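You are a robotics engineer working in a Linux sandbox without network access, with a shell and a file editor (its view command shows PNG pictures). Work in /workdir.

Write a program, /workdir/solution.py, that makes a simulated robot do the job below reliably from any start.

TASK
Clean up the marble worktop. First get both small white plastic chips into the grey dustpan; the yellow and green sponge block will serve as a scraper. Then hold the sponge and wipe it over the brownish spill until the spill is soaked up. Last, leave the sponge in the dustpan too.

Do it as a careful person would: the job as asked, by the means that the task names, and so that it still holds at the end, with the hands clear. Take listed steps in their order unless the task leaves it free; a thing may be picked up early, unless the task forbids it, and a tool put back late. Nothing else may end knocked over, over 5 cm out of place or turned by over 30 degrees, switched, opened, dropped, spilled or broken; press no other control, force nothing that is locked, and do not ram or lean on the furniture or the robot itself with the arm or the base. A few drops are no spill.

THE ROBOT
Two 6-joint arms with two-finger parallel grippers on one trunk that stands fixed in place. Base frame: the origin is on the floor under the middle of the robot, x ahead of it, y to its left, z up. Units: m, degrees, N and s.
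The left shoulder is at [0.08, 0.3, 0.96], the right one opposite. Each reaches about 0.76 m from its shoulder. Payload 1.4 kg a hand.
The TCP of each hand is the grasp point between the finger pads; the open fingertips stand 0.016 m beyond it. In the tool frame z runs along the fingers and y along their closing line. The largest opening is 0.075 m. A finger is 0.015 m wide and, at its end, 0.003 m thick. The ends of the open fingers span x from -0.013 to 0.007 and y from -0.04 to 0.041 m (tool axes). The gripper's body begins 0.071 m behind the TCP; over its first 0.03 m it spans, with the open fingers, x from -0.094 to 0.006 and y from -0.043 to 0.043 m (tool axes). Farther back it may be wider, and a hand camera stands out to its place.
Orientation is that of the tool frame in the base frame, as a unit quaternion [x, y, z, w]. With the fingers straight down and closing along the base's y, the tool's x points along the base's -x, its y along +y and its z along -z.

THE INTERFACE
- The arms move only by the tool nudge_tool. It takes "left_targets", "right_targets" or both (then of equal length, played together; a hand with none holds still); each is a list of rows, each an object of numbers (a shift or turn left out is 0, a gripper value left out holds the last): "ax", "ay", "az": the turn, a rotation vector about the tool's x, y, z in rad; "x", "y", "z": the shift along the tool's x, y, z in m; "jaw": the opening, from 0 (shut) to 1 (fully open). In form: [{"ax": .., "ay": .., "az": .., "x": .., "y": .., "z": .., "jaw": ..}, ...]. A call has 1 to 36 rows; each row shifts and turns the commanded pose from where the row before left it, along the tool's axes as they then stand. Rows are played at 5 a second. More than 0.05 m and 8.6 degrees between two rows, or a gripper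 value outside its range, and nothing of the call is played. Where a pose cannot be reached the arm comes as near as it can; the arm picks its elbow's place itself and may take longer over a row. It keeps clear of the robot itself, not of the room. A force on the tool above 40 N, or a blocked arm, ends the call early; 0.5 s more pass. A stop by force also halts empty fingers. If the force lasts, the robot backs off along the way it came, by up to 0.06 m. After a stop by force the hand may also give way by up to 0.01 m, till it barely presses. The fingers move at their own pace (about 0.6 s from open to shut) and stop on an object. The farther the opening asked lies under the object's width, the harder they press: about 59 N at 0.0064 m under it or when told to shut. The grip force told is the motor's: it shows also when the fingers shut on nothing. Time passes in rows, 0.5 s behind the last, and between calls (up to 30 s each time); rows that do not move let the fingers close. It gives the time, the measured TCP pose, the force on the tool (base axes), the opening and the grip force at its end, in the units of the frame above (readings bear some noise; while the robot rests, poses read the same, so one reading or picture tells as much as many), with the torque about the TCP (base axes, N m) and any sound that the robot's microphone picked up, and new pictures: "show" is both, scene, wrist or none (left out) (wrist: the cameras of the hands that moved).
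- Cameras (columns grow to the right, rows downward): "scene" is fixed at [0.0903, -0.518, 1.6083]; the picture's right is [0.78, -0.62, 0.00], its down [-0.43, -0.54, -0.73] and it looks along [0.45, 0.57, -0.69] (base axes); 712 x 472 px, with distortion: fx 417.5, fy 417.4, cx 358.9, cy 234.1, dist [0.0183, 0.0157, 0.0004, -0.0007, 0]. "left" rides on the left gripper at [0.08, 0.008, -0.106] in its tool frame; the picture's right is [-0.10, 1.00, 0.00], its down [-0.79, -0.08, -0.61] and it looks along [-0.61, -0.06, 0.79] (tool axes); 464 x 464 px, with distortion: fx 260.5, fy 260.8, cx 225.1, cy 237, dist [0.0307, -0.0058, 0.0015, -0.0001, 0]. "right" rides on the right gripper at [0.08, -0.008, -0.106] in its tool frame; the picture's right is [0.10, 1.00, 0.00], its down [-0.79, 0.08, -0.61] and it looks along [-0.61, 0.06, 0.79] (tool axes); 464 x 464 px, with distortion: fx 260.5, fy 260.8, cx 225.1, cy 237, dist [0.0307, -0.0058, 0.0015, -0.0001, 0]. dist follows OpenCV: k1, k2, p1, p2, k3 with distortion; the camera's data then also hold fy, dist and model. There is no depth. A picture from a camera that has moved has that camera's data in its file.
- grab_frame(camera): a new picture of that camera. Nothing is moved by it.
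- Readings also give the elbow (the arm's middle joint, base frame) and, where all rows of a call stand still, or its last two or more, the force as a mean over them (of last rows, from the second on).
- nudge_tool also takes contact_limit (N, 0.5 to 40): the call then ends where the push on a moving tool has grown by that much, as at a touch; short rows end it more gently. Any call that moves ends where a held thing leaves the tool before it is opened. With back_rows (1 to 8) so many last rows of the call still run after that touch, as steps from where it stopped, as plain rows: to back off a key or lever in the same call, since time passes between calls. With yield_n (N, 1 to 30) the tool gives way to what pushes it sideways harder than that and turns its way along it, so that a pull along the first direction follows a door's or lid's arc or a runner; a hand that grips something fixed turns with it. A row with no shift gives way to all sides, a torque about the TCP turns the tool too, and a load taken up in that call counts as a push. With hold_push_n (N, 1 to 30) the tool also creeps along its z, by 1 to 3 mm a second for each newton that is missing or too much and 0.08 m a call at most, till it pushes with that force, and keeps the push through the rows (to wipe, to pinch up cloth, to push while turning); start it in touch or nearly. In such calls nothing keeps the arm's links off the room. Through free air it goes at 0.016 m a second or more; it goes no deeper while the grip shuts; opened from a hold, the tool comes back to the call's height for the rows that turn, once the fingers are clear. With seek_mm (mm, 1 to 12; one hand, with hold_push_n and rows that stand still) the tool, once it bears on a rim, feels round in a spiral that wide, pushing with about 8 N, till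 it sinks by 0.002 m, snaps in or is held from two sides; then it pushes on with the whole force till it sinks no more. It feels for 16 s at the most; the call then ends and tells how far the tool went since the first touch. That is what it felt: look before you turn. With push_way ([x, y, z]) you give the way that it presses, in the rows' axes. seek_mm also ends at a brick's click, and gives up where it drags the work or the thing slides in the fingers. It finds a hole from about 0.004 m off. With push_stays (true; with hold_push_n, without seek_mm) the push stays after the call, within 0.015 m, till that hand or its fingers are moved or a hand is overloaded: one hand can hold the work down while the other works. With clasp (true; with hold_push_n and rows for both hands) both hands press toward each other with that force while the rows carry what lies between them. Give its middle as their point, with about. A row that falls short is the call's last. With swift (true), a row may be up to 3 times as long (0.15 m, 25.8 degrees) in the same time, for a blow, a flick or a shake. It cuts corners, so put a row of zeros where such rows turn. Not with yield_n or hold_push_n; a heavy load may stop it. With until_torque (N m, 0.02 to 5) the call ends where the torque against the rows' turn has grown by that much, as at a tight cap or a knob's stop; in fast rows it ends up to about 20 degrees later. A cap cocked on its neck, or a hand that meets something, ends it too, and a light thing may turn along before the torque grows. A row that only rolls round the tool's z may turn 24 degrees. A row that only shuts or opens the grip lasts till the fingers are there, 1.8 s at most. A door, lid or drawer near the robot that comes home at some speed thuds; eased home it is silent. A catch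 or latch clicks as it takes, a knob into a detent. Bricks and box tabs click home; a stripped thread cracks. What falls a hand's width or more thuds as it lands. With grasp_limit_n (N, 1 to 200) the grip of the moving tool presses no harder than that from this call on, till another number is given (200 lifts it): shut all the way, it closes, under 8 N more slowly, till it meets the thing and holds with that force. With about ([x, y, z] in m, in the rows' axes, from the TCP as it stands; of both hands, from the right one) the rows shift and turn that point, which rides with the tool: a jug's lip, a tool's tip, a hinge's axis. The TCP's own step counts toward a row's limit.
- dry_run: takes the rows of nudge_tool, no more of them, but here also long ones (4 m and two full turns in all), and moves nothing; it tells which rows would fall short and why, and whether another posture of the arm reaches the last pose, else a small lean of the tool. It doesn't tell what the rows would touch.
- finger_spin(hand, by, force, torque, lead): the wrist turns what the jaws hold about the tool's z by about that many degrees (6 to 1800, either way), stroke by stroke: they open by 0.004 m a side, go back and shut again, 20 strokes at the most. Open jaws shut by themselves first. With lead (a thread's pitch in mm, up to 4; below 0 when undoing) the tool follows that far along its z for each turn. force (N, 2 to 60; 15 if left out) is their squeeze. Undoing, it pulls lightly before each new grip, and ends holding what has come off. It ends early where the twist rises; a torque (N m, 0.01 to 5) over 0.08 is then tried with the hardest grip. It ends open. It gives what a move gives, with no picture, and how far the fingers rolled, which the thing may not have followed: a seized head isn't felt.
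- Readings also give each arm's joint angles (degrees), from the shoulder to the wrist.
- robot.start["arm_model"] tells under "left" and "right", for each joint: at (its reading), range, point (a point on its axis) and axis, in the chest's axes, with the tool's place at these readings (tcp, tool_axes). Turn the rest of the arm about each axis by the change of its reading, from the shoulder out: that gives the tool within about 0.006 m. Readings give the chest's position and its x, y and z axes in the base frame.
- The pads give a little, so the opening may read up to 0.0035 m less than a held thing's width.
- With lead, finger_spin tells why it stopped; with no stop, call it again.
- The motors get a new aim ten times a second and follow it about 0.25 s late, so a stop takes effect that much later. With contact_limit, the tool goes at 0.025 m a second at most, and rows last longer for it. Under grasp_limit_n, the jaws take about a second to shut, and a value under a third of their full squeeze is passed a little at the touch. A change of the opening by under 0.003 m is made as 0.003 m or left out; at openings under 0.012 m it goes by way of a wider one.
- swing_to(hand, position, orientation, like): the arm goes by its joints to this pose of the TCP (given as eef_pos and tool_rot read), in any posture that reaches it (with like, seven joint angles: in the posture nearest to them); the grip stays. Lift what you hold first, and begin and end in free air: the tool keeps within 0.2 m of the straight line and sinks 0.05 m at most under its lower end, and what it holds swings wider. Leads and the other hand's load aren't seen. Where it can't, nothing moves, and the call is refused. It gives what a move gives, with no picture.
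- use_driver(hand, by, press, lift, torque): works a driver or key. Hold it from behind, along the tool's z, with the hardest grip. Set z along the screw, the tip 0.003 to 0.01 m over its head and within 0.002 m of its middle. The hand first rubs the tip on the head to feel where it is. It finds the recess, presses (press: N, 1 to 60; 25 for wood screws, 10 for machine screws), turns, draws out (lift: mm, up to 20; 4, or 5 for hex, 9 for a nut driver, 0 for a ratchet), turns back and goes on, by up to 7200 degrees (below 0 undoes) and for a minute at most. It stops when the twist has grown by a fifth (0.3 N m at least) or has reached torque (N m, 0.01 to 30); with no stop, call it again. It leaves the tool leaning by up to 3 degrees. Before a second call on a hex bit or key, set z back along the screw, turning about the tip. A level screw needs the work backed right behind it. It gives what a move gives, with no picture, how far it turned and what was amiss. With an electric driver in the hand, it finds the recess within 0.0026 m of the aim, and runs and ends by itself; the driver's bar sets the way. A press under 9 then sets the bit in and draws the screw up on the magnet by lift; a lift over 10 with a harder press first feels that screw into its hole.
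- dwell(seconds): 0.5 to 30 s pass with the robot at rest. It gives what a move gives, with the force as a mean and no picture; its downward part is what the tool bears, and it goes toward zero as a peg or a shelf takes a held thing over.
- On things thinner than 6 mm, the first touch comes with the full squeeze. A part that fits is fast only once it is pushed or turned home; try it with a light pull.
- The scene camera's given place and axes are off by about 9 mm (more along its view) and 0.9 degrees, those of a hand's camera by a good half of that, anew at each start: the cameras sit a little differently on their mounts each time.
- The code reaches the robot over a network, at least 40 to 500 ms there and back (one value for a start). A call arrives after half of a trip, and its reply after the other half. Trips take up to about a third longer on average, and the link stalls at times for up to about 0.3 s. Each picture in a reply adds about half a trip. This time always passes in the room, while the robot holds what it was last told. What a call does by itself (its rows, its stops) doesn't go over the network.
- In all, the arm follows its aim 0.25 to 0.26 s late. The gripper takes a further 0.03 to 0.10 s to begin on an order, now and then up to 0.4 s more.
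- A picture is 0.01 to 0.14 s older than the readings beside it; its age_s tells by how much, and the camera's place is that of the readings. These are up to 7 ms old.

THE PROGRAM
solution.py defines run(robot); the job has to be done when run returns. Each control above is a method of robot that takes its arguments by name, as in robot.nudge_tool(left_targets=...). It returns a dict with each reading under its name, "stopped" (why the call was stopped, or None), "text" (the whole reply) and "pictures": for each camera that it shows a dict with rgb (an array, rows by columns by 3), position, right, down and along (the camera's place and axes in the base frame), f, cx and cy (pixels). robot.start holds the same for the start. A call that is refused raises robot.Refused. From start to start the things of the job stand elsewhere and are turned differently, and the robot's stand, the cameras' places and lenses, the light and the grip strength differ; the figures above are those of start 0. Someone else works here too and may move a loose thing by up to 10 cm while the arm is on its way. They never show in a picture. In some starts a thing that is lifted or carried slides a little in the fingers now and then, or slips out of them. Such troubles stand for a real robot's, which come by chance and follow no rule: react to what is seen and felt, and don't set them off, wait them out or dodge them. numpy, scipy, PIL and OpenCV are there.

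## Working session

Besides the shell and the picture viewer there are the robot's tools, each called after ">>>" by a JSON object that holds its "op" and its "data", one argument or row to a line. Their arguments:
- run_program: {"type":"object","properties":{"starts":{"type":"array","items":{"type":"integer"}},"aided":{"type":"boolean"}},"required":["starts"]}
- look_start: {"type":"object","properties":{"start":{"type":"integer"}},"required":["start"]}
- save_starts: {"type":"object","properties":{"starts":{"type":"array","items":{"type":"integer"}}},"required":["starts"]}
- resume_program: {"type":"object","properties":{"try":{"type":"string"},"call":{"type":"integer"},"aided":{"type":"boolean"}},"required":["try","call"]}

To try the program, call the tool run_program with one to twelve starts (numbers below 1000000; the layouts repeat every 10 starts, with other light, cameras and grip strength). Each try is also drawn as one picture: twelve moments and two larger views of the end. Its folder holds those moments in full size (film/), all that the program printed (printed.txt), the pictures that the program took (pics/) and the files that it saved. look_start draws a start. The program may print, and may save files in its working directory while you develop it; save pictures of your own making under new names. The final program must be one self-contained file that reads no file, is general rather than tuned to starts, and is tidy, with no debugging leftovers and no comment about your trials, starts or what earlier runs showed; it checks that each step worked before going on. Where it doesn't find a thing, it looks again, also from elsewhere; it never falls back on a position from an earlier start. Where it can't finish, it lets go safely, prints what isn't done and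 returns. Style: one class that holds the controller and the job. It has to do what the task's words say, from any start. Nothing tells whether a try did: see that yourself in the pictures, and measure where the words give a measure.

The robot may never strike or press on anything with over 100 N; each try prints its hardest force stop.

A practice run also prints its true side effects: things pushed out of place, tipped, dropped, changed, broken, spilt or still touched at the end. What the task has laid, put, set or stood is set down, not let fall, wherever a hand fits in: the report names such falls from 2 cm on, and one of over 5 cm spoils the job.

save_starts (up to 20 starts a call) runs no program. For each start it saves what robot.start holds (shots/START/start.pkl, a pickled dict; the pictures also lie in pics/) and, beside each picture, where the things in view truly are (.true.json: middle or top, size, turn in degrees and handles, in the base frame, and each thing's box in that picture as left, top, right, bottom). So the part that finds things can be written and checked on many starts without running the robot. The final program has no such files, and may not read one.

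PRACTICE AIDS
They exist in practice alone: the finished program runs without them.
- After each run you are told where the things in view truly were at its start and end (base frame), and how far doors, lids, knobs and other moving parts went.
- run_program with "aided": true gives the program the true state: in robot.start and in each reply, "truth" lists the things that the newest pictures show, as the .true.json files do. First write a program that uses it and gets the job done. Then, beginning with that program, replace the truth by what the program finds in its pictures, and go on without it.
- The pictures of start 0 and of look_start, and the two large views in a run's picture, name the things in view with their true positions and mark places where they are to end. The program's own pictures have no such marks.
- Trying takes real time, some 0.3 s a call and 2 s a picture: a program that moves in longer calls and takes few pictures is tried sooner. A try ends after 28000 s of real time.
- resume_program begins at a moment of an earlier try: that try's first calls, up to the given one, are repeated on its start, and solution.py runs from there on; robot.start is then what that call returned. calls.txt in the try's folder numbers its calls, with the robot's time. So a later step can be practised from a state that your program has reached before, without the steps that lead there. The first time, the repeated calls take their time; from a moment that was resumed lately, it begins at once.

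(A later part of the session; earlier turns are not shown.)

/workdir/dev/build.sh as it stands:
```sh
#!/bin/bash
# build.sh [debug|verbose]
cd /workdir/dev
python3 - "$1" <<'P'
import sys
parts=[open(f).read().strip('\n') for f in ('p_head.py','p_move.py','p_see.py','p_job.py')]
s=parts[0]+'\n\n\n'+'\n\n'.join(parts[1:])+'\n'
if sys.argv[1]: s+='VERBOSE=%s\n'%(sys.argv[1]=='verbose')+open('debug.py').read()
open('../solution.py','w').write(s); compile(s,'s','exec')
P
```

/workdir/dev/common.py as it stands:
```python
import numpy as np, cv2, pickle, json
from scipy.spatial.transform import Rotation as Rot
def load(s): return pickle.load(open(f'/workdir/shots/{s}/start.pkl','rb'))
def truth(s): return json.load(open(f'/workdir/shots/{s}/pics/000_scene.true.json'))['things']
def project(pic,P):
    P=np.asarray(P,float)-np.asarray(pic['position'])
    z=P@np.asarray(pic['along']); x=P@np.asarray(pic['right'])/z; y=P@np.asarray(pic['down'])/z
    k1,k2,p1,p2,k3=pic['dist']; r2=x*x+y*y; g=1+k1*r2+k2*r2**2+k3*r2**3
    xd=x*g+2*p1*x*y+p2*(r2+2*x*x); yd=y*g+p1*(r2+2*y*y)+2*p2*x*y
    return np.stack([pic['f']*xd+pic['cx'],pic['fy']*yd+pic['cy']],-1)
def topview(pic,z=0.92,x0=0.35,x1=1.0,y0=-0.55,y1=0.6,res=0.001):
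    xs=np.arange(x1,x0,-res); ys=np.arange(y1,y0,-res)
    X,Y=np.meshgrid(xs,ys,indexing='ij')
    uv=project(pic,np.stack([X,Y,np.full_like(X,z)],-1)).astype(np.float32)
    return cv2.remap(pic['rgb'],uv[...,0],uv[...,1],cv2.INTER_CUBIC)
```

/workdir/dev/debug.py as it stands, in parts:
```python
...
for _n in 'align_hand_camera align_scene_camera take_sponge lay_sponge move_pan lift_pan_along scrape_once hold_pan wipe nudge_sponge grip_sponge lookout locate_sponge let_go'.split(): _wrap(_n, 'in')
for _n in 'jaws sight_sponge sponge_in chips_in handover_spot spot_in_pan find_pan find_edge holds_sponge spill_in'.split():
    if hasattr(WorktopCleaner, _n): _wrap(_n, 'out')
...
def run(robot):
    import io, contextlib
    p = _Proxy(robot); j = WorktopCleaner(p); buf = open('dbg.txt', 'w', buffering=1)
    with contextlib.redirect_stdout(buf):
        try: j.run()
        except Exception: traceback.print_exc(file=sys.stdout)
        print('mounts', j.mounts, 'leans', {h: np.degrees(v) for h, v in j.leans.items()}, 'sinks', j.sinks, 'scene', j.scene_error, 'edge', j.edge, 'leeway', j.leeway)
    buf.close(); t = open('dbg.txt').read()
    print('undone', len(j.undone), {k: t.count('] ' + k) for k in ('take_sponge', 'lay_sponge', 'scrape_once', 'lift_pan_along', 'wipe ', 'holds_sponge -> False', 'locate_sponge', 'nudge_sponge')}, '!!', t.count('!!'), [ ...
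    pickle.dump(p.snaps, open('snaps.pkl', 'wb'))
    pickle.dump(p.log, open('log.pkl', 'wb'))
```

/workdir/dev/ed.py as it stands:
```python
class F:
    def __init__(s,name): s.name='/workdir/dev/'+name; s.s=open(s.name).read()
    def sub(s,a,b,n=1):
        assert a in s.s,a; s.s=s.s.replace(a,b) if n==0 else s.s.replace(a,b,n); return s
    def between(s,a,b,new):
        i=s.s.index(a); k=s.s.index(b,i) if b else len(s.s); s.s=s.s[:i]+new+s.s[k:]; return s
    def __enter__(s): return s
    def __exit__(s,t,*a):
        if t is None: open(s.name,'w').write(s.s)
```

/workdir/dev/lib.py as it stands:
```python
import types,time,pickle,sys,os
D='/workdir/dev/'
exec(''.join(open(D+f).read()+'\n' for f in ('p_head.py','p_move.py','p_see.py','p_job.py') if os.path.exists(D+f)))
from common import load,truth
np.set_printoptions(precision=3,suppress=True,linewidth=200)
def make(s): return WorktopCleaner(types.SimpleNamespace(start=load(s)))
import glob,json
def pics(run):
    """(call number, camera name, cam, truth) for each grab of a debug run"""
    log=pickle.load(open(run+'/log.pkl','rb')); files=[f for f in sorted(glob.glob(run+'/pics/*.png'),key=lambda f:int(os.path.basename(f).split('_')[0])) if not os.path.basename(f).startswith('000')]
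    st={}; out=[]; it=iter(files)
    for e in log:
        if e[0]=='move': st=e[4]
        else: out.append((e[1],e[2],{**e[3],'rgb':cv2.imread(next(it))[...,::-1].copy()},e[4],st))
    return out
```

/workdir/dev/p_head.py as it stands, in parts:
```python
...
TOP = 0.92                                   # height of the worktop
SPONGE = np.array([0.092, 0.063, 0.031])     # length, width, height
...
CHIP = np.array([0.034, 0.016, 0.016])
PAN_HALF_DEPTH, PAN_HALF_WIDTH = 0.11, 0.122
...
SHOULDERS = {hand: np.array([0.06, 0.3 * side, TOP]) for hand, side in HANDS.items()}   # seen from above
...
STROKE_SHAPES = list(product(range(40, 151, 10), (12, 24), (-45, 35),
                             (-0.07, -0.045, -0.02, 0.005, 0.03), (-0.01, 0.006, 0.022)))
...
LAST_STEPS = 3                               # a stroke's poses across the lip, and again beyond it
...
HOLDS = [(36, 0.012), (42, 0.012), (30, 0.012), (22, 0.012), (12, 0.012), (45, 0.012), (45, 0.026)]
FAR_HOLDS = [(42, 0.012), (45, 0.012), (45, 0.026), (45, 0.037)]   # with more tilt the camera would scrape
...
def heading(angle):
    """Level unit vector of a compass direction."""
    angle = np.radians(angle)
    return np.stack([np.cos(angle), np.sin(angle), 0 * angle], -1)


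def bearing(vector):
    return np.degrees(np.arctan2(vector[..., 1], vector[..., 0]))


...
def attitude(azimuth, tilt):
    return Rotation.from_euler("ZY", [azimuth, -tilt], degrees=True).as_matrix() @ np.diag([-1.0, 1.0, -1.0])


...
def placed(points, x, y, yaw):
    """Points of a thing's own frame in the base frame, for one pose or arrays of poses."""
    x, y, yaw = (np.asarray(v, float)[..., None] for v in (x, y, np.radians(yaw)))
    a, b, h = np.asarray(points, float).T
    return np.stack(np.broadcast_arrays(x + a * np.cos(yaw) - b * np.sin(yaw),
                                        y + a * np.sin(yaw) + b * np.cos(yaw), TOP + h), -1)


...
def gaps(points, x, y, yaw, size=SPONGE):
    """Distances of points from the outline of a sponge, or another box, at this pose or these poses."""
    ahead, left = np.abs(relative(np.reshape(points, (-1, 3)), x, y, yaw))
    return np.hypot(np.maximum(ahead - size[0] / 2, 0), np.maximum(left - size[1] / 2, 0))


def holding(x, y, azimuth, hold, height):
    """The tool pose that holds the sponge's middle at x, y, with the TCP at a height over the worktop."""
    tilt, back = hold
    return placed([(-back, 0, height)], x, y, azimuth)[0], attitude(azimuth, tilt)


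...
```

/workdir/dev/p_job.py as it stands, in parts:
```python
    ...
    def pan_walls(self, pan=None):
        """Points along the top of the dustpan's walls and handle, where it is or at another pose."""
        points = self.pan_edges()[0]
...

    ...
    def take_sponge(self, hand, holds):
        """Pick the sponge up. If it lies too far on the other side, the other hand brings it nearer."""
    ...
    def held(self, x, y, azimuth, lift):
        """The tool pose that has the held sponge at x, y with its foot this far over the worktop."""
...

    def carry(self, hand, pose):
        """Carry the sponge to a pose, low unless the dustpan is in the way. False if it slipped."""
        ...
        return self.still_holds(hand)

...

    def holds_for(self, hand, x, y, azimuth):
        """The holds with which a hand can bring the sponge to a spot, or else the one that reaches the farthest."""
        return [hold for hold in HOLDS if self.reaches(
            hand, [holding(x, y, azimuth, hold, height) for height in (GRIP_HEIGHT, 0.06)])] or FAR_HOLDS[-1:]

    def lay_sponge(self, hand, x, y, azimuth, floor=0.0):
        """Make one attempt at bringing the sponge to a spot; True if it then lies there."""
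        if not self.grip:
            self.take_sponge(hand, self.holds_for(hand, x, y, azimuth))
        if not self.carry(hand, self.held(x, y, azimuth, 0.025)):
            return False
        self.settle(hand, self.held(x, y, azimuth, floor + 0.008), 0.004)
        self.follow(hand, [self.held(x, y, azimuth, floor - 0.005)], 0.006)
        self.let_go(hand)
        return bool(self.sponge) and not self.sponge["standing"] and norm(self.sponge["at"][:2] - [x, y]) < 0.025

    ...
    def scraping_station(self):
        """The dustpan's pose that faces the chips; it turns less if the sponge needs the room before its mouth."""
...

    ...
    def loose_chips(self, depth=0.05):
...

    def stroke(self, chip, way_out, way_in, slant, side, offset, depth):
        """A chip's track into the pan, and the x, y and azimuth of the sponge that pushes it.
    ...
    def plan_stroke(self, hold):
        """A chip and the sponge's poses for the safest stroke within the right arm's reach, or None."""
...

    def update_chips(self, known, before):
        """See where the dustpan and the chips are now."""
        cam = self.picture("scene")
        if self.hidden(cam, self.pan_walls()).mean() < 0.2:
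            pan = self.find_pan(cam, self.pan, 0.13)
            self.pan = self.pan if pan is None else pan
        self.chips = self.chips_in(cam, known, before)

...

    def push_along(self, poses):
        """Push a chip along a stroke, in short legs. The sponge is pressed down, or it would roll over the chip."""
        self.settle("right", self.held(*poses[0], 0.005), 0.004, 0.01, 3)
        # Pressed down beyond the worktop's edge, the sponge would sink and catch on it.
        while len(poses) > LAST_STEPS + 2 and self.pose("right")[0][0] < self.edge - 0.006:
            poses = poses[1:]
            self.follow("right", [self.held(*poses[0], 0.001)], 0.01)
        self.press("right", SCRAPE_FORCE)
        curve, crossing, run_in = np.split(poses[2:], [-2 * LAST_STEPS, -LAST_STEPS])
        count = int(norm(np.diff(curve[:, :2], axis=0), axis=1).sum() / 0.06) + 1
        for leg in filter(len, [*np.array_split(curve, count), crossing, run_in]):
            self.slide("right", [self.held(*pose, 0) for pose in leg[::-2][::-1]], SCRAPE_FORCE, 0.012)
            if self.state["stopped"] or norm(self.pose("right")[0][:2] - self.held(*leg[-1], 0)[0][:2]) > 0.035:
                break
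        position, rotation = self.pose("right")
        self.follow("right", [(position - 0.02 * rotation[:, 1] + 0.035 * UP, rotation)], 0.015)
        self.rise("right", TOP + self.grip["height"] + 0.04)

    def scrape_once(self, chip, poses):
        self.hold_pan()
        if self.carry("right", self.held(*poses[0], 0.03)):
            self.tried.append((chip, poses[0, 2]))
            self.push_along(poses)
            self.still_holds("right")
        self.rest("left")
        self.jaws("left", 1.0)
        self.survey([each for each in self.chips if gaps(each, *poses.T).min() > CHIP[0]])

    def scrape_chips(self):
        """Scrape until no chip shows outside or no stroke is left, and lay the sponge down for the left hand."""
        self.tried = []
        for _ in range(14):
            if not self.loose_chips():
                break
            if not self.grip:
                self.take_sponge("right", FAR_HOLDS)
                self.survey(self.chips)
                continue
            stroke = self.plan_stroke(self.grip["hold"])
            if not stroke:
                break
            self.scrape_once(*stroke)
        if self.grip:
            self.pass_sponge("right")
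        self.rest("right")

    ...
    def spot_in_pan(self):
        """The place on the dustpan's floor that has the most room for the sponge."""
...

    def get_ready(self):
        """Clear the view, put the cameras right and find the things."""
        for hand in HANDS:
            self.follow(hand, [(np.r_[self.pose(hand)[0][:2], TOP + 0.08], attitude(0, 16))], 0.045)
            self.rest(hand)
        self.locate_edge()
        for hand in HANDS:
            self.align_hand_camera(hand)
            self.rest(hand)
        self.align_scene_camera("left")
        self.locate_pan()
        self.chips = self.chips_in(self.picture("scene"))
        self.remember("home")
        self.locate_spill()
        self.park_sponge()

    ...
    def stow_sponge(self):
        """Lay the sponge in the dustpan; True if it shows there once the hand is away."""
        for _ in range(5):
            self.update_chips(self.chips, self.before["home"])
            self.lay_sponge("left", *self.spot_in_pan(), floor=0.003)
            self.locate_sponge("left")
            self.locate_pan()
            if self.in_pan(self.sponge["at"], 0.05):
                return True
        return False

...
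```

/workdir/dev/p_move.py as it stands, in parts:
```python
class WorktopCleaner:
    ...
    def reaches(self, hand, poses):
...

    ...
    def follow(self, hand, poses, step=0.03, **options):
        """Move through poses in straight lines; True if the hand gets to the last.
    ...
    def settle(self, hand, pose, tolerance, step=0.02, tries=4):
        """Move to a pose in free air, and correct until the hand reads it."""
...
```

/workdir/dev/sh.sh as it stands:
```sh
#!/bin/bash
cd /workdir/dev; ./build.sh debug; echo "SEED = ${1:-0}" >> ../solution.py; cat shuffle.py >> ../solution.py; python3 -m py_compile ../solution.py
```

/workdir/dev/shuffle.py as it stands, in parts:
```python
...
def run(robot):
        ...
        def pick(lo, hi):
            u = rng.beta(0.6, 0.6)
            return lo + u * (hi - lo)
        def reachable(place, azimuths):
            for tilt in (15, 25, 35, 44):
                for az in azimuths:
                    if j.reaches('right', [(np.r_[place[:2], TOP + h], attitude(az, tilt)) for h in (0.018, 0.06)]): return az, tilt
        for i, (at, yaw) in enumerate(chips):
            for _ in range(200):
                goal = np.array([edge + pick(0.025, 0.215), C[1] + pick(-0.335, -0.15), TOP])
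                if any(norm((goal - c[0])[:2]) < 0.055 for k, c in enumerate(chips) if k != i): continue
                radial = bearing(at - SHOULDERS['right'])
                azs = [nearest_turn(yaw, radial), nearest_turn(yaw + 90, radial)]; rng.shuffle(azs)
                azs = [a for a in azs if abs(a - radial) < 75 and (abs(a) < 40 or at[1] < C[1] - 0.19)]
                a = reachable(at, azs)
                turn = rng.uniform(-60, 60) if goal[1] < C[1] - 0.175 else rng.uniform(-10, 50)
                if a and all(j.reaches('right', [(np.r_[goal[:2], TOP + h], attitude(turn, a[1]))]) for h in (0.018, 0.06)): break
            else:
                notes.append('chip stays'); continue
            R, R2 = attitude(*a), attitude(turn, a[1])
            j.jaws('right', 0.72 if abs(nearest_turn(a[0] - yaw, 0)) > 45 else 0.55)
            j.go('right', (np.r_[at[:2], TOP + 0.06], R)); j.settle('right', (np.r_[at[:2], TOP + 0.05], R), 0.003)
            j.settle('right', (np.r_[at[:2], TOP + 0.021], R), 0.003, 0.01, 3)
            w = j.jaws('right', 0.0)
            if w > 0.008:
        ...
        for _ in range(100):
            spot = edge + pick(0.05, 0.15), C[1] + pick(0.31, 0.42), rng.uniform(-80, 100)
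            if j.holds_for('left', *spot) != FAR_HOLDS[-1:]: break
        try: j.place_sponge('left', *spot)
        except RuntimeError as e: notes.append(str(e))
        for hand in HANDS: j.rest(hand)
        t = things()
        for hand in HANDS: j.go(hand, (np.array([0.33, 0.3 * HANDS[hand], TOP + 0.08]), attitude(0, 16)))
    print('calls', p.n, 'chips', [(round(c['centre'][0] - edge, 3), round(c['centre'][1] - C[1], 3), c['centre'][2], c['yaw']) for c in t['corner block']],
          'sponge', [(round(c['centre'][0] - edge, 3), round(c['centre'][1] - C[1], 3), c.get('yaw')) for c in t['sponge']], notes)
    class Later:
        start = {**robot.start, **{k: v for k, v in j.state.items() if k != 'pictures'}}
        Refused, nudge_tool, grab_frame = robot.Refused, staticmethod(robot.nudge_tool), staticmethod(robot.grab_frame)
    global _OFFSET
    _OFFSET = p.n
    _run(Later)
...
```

```bash
cd /workdir/dev && cat > t44.py <<'E'
from lib import *
j=make(2); j.clutter=np.zeros((0,3))
for edge,y0,rel in ((0.442,-0.11,(0.191,-0.212)),(0.492,-0.06,(0.174,-0.155)),(0.492,-0.01,(0.19,-0.182))):
    j.edge=edge; j.pan=j.pan_home=np.array([edge+0.125,y0,0.0]); j.spill=np.array([edge+0.12,y0+0.2,TOP])+np.random.default_rng(0).uniform(-1,1,(200,3))*[0.035,0.025,0]
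    j.chips=[np.array([edge+rel[0],y0+rel[1],TOP])]
    j.pan=j.scraping_station(); print('edge',edge,'y0',y0,'chip',j.chips[0],'pan',j.pan)
    for hold in FAR_HOLDS:
        t=time.time(); s=j.plan_stroke(hold); print('  ',hold,None if s is None else (s[1][0],s[1][-1]),'%.1fs'%(time.time()-t))
# reach map of the start pose: farthest chip x for a way out
for hold in FAR_HOLDS:
    print(hold)
    for y in (-0.15,-0.22,-0.3,-0.38):
        row=[]
        for way in (60,80,90,100,110,120,130):
            far=None
            for x in np.arange(0.6,0.76,0.005):
                m=np.array([x,y,0])-(0.028+SPONGE[1]/2+0.011)*heading(way)-0.022*heading(way-90)
                if j.reaches('right',[holding(m[0],m[1],way-90,hold,h) for h in (0.055,0.029)]): far=x
            row.append(f'{way}:{far:.3f}' if far else f'{way}:  -  ')
        print('   y',y,' '.join(row))
E
timeout 550 python3 t44.py
```

```text
edge 0.442 y0 -0.11 chip [ 0.633 -0.322  0.92 ] pan [ 0.519 -0.058 76.   ]
   (42, 0.012) (array([ 0.636, -0.396, 20.   ]), array([ 0.554, -0.106, 10.   ])) 2.7s
   (45, 0.012) (array([ 0.636, -0.396, 20.   ]), array([ 0.483, -0.086, -2.   ])) 1.0s
   (45, 0.026) (array([ 0.624, -0.395, 10.   ]), array([ 0.53, -0.1 , 10.  ])) 0.3s
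   (45, 0.037) (array([ 0.649, -0.394, 30.   ]), array([ 0.53, -0.1 , 10.  ])) 0.3s
edge 0.492 y0 -0.06 chip [ 0.666 -0.215  0.92 ] pan [ 0.588 -0.008 88.   ]
   (42, 0.012) (array([ 0.672, -0.285, 10.   ]), array([ 0.574, -0.04 , 10.   ])) 0.4s
   (45, 0.012) (array([ 0.672, -0.285, 10.   ]), array([ 0.574, -0.04 , 10.   ])) 0.4s
   (45, 0.026) (array([ 0.684, -0.283, 20.   ]), array([ 0.574, -0.04 , 10.   ])) 0.4s
   (45, 0.037) (array([ 0.682, -0.287, 30.   ]), array([ 0.608, -0.046, 22.   ])) 0.3s
edge 0.492 y0 -0.01 chip [ 0.682 -0.192  0.92 ] pan [ 0.578  0.042 82.   ]
   (42, 0.012) None 2.9s
   (45, 0.012) None 3.3s
   (45, 0.026) (array([ 0.673, -0.265, 10.   ]), array([ 0.618, -0.002, 16.   ])) 2.8s
   (45, 0.037) (array([ 0.673, -0.265, 10.   ]), array([0.545, 0.01 , 4.   ])) 1.0s
(42, 0.012)
   y -0.15 60:0.680 80:0.690 90:0.690 100:0.675 110:0.660 120:0.640 130:0.615
   y -0.22 60:0.700 80:0.705 90:0.695 100:0.680 110:0.660 120:0.635 130:0.605
   y -0.3 60:0.710 80:0.700 90:0.690 100:0.670 110:0.645 120:0.620 130:  -  
   y -0.38 60:0.705 80:0.690 90:0.670 100:0.645 110:0.620 120:  -   130:  -  
(45, 0.012)
   y -0.15 60:0.690 80:0.705 90:0.700 100:0.690 110:0.675 120:0.650 130:0.625
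   y -0.22 60:0.710 80:0.715 90:0.710 100:0.695 110:0.675 120:0.650 130:0.620
   y -0.3 60:0.720 80:0.715 90:0.705 100:0.685 110:0.660 120:0.630 130:  -  
   y -0.38 60:0.720 80:0.705 90:0.685 100:0.660 110:0.630 120:  -   130:  -  
(45, 0.026)
   y -0.15 60:0.700 80:0.720 90:0.715 100:0.705 110:0.685 120:0.665 130:0.635
   y -0.22 60:0.720 80:0.730 90:0.720 100:0.705 110:0.685 120:0.660 130:0.625
   y -0.3 60:0.735 80:0.730 90:0.715 100:0.695 110:0.670 120:0.640 130:0.605
   y -0.38 60:0.730 80:0.715 90:0.700 100:0.675 110:0.640 120:0.605 130:  -  
(45, 0.037)
   y -0.15 60:0.705 80:0.730 90:0.725 100:0.715 110:0.700 120:0.675 130:0.645
   y -0.22 60:0.730 80:0.740 90:0.735 100:0.720 110:0.695 120:0.670 130:0.635
   y -0.3 60:0.745 80:0.740 90:0.730 100:0.710 110:0.680 120:0.645 130:0.610
   y -0.38 60:0.740 80:0.730 90:0.710 100:0.685 110:0.650 120:0.610 130:  -  
```

```bash
cd /workdir/dev && cat > t45.py <<'E'
from lib import *
for edge,y0 in ((0.442,-0.11),(0.492,-0.06)):
  for seed in range(6):
    rng=np.random.default_rng(seed)
    j=make(2); j.edge=edge; j.pan=j.pan_home=np.array([edge+0.125,y0,0.0]); j.clutter=np.zeros((0,3))
    c=np.array([edge+rng.uniform(0.1,0.14),y0+rng.uniform(0.175,0.233),TOP]); j.spill=c+rng.uniform(-1,1,(200,3))*[0.035,0.025,0]
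    while True:
        j.chips=[np.array([edge+rng.uniform(0.02,0.22),y0+rng.uniform(-0.34,-0.145),TOP]) for _ in range(2)]
        if norm(j.chips[0]-j.chips[1])>0.045: break
    if max(c[0] for c in j.chips)<edge+0.17: continue
    j.pan=j.scraping_station(); j.chips=[max(j.chips,key=lambda c:c[0])]
    print(edge,y0,seed,'chip',j.chips[0],'pan',j.pan,'spill',c)
    for hold in FAR_HOLDS:
        s=j.plan_stroke(hold); print('  ',hold,None if s is None else (s[1][0],s[1][-1]))
        if s is None and hold==FAR_HOLDS[0]:
            import collections; why=collections.Counter()
            for shape in STROKE_SHAPES[::7]:
                poses=j.stroke(j.chips[0],*shape,0.105)[1]
                ok=[j.reaches('right',[holding(*p,hold,0.029)]) for p in poses[::2]]
                why[''.join('.x'[not o] for o in ok)]+=1
            print(why.most_common(8))
E
timeout 560 python3 t45.py
```

```text
0.442 -0.11 1 chip [ 0.616 -0.265  0.92 ] pan [ 0.519 -0.026 76.   ] spill [0.562 0.12  0.92 ]
   (42, 0.012) (array([ 0.632, -0.337, 30.   ]), array([ 0.53 , -0.068, 10.   ]))
   (45, 0.012) (array([ 0.632, -0.337, 30.   ]), array([ 0.53 , -0.068, 10.   ]))
   (45, 0.026) (array([ 0.645, -0.333, 40.   ]), array([ 0.53 , -0.068, 10.   ]))
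   (45, 0.037) (array([ 0.645, -0.333, 40.   ]), array([ 0.53 , -0.068, 10.   ]))
0.442 -0.11 2 chip [ 0.633 -0.322  0.92 ] pan [ 0.519 -0.068 76.   ] spill [0.552 0.082 0.92 ]
   (42, 0.012) None
[('..xxxx......', 43), ('xxxxx.......', 23), ('..xxx.......', 16), ('xxxx........', 13), ('...xxx......', 5), ('...xx.......', 1), ('.xxxx.......', 1), ('x.xx........', 1)]
   (45, 0.012) (array([ 0.611, -0.392,  0.   ]), array([ 0.554, -0.116, 10.   ]))
   (45, 0.026) (array([ 0.649, -0.394, 30.   ]), array([ 0.554, -0.116, 10.   ]))
   (45, 0.037) (array([ 0.624, -0.395, 10.   ]), array([ 0.483, -0.096, -2.   ]))
0.442 -0.11 3 chip [ 0.632 -0.292  0.92 ] pan [ 0.519 -0.072 76.   ] spill [0.545 0.079 0.92 ]
   (42, 0.012) None
[('..xxxx......', 52), ('xxxxxx......', 20), ('..xxxxx.....', 13), ('xxxxx.......', 11), ('.xxxxx......', 7)]
   (45, 0.012) None
   (45, 0.026) None
   (45, 0.037) None
0.492 -0.06 1 chip [ 0.666 -0.215  0.92 ] pan [ 0.569  0.024 76.   ] spill [0.612 0.17  0.92 ]
   (42, 0.012) None
[('..xxxx......', 37), ('xxxxx.......', 20), ('xxxxxx......', 16), ('..xxxxx.....', 7), ('.xxxxx......', 6), ('..xxxxx....x', 4), ('xxxxxx.....x', 3), ('xxxxx......x', 2)]
   (45, 0.012) None
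   (45, 0.026) None
   (45, 0.037) (array([ 0.682, -0.287, 30.   ]), array([ 0.604, -0.024, 10.   ]))
0.492 -0.06 2 chip [ 0.683 -0.272  0.92 ] pan [ 0.578 -0.018 82.   ] spill [0.602 0.132 0.92 ]
   (42, 0.012) None
[('xxxxxx......', 26), ('..xxxxx.....', 16), ('xxxxx.......', 16), ('..xxxx......', 14), ('.xxxxxx.....', 7), ('.xxxxx......', 6), ('xxxxxxx.....', 5), ('xxxxxx.....x', 2)]
   (45, 0.012) None
   (45, 0.026) (array([ 0.674, -0.345, 10.   ]), array([ 0.545, -0.05 ,  4.   ]))
   (45, 0.037) (array([ 0.687, -0.345, 20.   ]), array([ 0.545, -0.05 ,  4.   ]))
0.492 -0.06 3 chip [ 0.682 -0.242  0.92 ] pan [ 0.569 -0.022 76.   ] spill [0.595 0.129 0.92 ]
   (42, 0.012) None
[('xxxxxx......', 31), ('..xxxxx.....', 21), ('xxxxxxx.....', 20), ('.xxxxxx.....', 14), ('.xxxxx......', 5), ('..xxxx......', 4), ('xxxxxxx...xx', 2), ('x.xxxxx.....', 2)]
   (45, 0.012) None
   (45, 0.026) None
   (45, 0.037) None
```

```bash
cd /workdir/dev && cp p_job.py p_job.bak052 && cat > e45.py <<'E'
from ed import F
with F('p_job.py') as f:
    f.sub('''    def lay_sponge(self, hand, x, y, azimuth, floor=0.0):
        """Make one attempt at bringing the sponge to a spot; True if it then lies there."""
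        if not self.grip:
            self.take_sponge(hand, self.holds_for(hand, x, y, azimuth))
        if not self.carry(hand, self.held(x, y, azimuth, 0.025)):
            return False
        self.settle(hand, self.held(x, y, azimuth, floor + 0.008), 0.004)
        self.follow(hand, [self.held(x, y, azimuth, floor - 0.005)], 0.006)
''','''    def lay_sponge(self, hand, x, y, azimuth, floor=0.0, run_up=np.zeros(2)):
        """Make one attempt at bringing the sponge to a spot, low over the run-up; True if it then lies there."""
        if not self.grip:
            self.take_sponge(hand, self.holds_for(hand, x, y, azimuth))
        if not self.carry(hand, self.held(*([x, y] - run_up), azimuth, 0.025)):
            return False
        self.settle(hand, self.held(*([x, y] - run_up), azimuth, floor + 0.008), 0.004)
        self.follow(hand, [self.held(x, y, azimuth, floor + lift) for lift in (0.005, -0.005)], 0.006)
''')
    f.sub('''    def get_ready(self):''','''    def run_up_in_pan(self, x, y, azimuth):
        """A way in from the lip that pushes the chips off a spot, so that the sponge isn't laid on them."""
        ways = np.outer(np.arange(0, 0.041, 0.005), heading(self.pan[2])[:2])
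        room = gaps(self.chips, *([x, y] - ways).T, azimuth).min(1, initial=1)
        return ways[np.argmax(np.minimum(room, CHIP[0] / 2))]

    def get_ready(self):''')
    f.sub('''            self.lay_sponge("left", *self.spot_in_pan(), floor=0.003)
''','''            spot = self.spot_in_pan()
            self.lay_sponge("left", *spot, floor=0.003, run_up=self.run_up_in_pan(*spot))
''')
    f.sub('''    def update_chips(self, known, before):''','''    def plan_drag(self, hold):
        """For a chip that no stroke reaches: poses that draw it before the dustpan, under the sponge; or None."""
        goal = placed([(-PAN_HALF_DEPTH - 0.13, -0.03, 0)], *self.pan)[0]
        for chip, ahead in product(self.loose_chips(), (0.0, 0.012, 0.024, 0.034)):
            azimuth = bearing(chip - SHOULDERS["right"])
            middles = np.linspace(chip, goal, 2 + 2 * LAST_STEPS) - ahead * heading(azimuth)
            poses = np.c_[middles[:, :2], np.full(len(middles), azimuth)]
            if (norm(goal - chip) > 0.03 and gaps(self.pan_walls(), *poses.T).min() > 0.005
                    and self.reaches("right", [holding(*poses[0], hold, height) for height in (0.06, 0.04)])):
                return chip, poses, CHIP[2]
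        return None

    def update_chips(self, known, before):''')
    f.sub('''    def push_along(self, poses):''','''    def push_along(self, poses, floor):''')
    f.sub('''self.settle("right", self.held(*poses[0], 0.005), 0.004, 0.01, 3)''','''self.settle("right", self.held(*poses[0], floor + 0.005), 0.004, 0.01, 3)''')
    f.sub('''[self.held(*poses[0], 0.001)]''','''[self.held(*poses[0], floor + 0.001)]''')
    f.sub('''    def scrape_once(self, chip, poses):''','''    def scrape_once(self, chip, poses, floor=0.0):''')
    f.sub('''self.push_along(poses)''','''self.push_along(poses, floor)''')
    f.sub('''stroke = self.plan_stroke(self.grip["hold"])''','''stroke = self.plan_stroke(self.grip["hold"]) or self.plan_drag(self.grip["hold"])''')
E
python3 e45.py && python3 - <<'E'
s=open('/workdir/dev/shuffle.py').read()
s=s.replace("goal = np.array([edge + pick(0.025, 0.215), C[1] + pick(-0.335, -0.15), TOP])","goal = np.array([edge + (rng.uniform(0.18, 0.215) if FAR and i == 0 else pick(0.025, 0.215)), C[1] + pick(-0.335 if not (FAR and i == 0) else -0.25, -0.15), TOP])")
s=s.replace("if a and all(j.reaches('right', [(np.r_[goal[:2], TOP + h], attitude(turn, a[1]))]) for h in (0.018, 0.06)): break","if a and all(j.reaches('right', [(np.r_[goal[:2], TOP + h], attitude(turn, a[1]))]) for h in (0.018, 0.05)): break")
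s=s.replace("for tilt in (15, 25, 35, 44):","for tilt in ((46,) if FAR and i == 0 else (15, 25, 35, 44)):")
s=s.replace("for _ in range(200):","for _ in range(400):")
s=s.replace("print('calls', p.n, 'chips', [(round(c['centre'][0] - edge, 3), round(c['centre'][1] - C[1], 3)","print('calls', p.n, 'chips', [(round(float(c['centre'][0] - edge), 3), round(float(c['centre'][1] - C[1]), 3)").replace("[(round(c['centre'][0] - edge, 3), round(c['centre'][1] - C[1], 3), c.get('yaw'))","[(round(float(c['centre'][0] - edge), 3), round(float(c['centre'][1] - C[1]), 3))")
open('/workdir/dev/shuffle.py','w').write(s)
s=open('/workdir/dev/sh.sh').read().replace('SEED = ${1:-0}','SEED = ${1:-0}; FAR = ${2:-0}')
open('/workdir/dev/sh.sh','w').write(s)
s=open('/workdir/dev/debug.py').read().replace("spot_in_pan find_pan","spot_in_pan run_up_in_pan plan_drag find_pan").replace("'wipe ', 'holds","'wipe ', 'plan_drag', 'holds")
open('/workdir/dev/debug.py','w').write(s)
E
./sh.sh 1 1; cat > t46.py <<'E'
from lib import *
j=make(2); j.clutter=np.zeros((0,3))
for edge,chip,pan in ((0.442,(0.632,-0.292),(0.519,-0.072,76)),(0.492,(0.666,-0.215),(0.569,0.024,76)),(0.492,(0.683,-0.272),(0.578,-0.018,82)),(0.492,(0.682,-0.242),(0.569,-0.022,76)),(0.492,(0.71,-0.21),(0.588,-0.008,88)),(0.492,(0.71,-0.39),(0.588,-0.008,88))):
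    j.edge=edge; j.pan=np.array(pan); j.chips=[np.r_[chip,TOP]]
    d=j.plan_drag(FAR_HOLDS[0]); print(chip, d and (d[1][0],d[1][-1]))
    j.chips=[placed([(-PAN_HALF_DEPTH - 0.13, -0.03, 0)], *j.pan)[0]]; s=j.plan_stroke(FAR_HOLDS[0]); print('    then',s and s[1][0])
E
python3 t46.py
```

```text
(0.632, -0.292) (array([ 0.632, -0.292,  0.801]), array([ 0.49 , -0.312,  0.801]))
    then [  0.45  -0.37 -30.  ]
(0.666, -0.215) (array([ 0.666, -0.215,  7.984]), array([ 0.54 , -0.216,  7.984]))
    then [  0.5    -0.274 -30.   ]
(0.683, -0.272) (array([ 0.671, -0.273,  2.573]), array([ 0.562, -0.26 ,  2.573]))
    then [ 0.568 -0.33   0.   ]
(0.682, -0.242) (array([ 0.658, -0.244,  5.327]), array([ 0.516, -0.264,  5.327]))
    then [  0.5   -0.32 -30.  ]
(0.71, -0.21) None
    then [ 0.628 -0.317 20.   ]
(0.71, -0.39) None
    then [ 0.628 -0.317 20.   ]
```

```bash
cd /workdir/dev && cat > e46.py <<'E'
from ed import F
with F('p_job.py') as f:
    f.sub('''goal = placed([(-PAN_HALF_DEPTH - 0.13, -0.03, 0)], *self.pan)[0]''','''goal = np.array([self.edge + 0.11, self.pan[1] - PAN_HALF_DEPTH - 0.13, TOP])''')
    f.sub('''for height in (0.06, 0.04)])):''','''for height in (0.055, 0.04)])):''')
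    f.sub('''    def holds_for(self, hand, x, y, azimuth):''','''    def holds_for(self, hand, x, y, azimuth, holds=HOLDS):''')
    f.sub('''return [hold for hold in HOLDS if self.reaches(''','''return [hold for hold in holds if self.reaches(''')
    f.sub('''                self.take_sponge("right", FAR_HOLDS)
''','''                x, y, _ = max(self.loose_chips(), key=lambda chip: chip[0])
                self.take_sponge("right", self.holds_for("right", x - 0.024, y, 0, FAR_HOLDS))
''')
E
python3 e46.py; cat >> t46.py <<'E'
for x in (0.47,0.56,0.66,0.68,0.69,0.70,0.71,0.72):
    print(x,[j.holds_for('right',x-0.024,y,0,FAR_HOLDS)[0] for y in (-0.1,-0.2,-0.3,-0.4)])
E
python3 t46.py; ./sh.sh 1 1
```

```text
(0.632, -0.292) (array([ 0.632, -0.292,  0.801]), array([ 0.552, -0.312,  0.801]))
    then [  0.45  -0.37 -30.  ]
(0.666, -0.215) (array([ 0.666, -0.215,  7.984]), array([ 0.602, -0.216,  7.984]))
    then [  0.5    -0.274 -30.   ]
(0.683, -0.272) (array([ 0.671, -0.273,  2.573]), array([ 0.59 , -0.259,  2.573]))
    then [ 0.568 -0.33   0.   ]
(0.682, -0.242) (array([ 0.67 , -0.243,  5.327]), array([ 0.59 , -0.263,  5.327]))
    then [  0.5   -0.32 -30.  ]
(0.71, -0.21) None
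    then [ 0.628 -0.317 20.   ]
(0.71, -0.39) None
    then [ 0.628 -0.317 20.   ]
0.47 [(42, 0.012), (42, 0.012), (42, 0.012), (42, 0.012)]
0.56 [(42, 0.012), (42, 0.012), (42, 0.012), (42, 0.012)]
0.66 [(45, 0.012), (42, 0.012), (42, 0.012), (42, 0.012)]
0.68 [(45, 0.026), (42, 0.012), (42, 0.012), (42, 0.012)]
0.69 [(45, 0.037), (45, 0.012), (42, 0.012), (45, 0.012)]
0.7 [(45, 0.037), (45, 0.012), (45, 0.012), (45, 0.012)]
0.71 [(45, 0.037), (45, 0.026), (45, 0.012), (45, 0.026)]
0.72 [(45, 0.037), (45, 0.037), (45, 0.026), (45, 0.037)]
```

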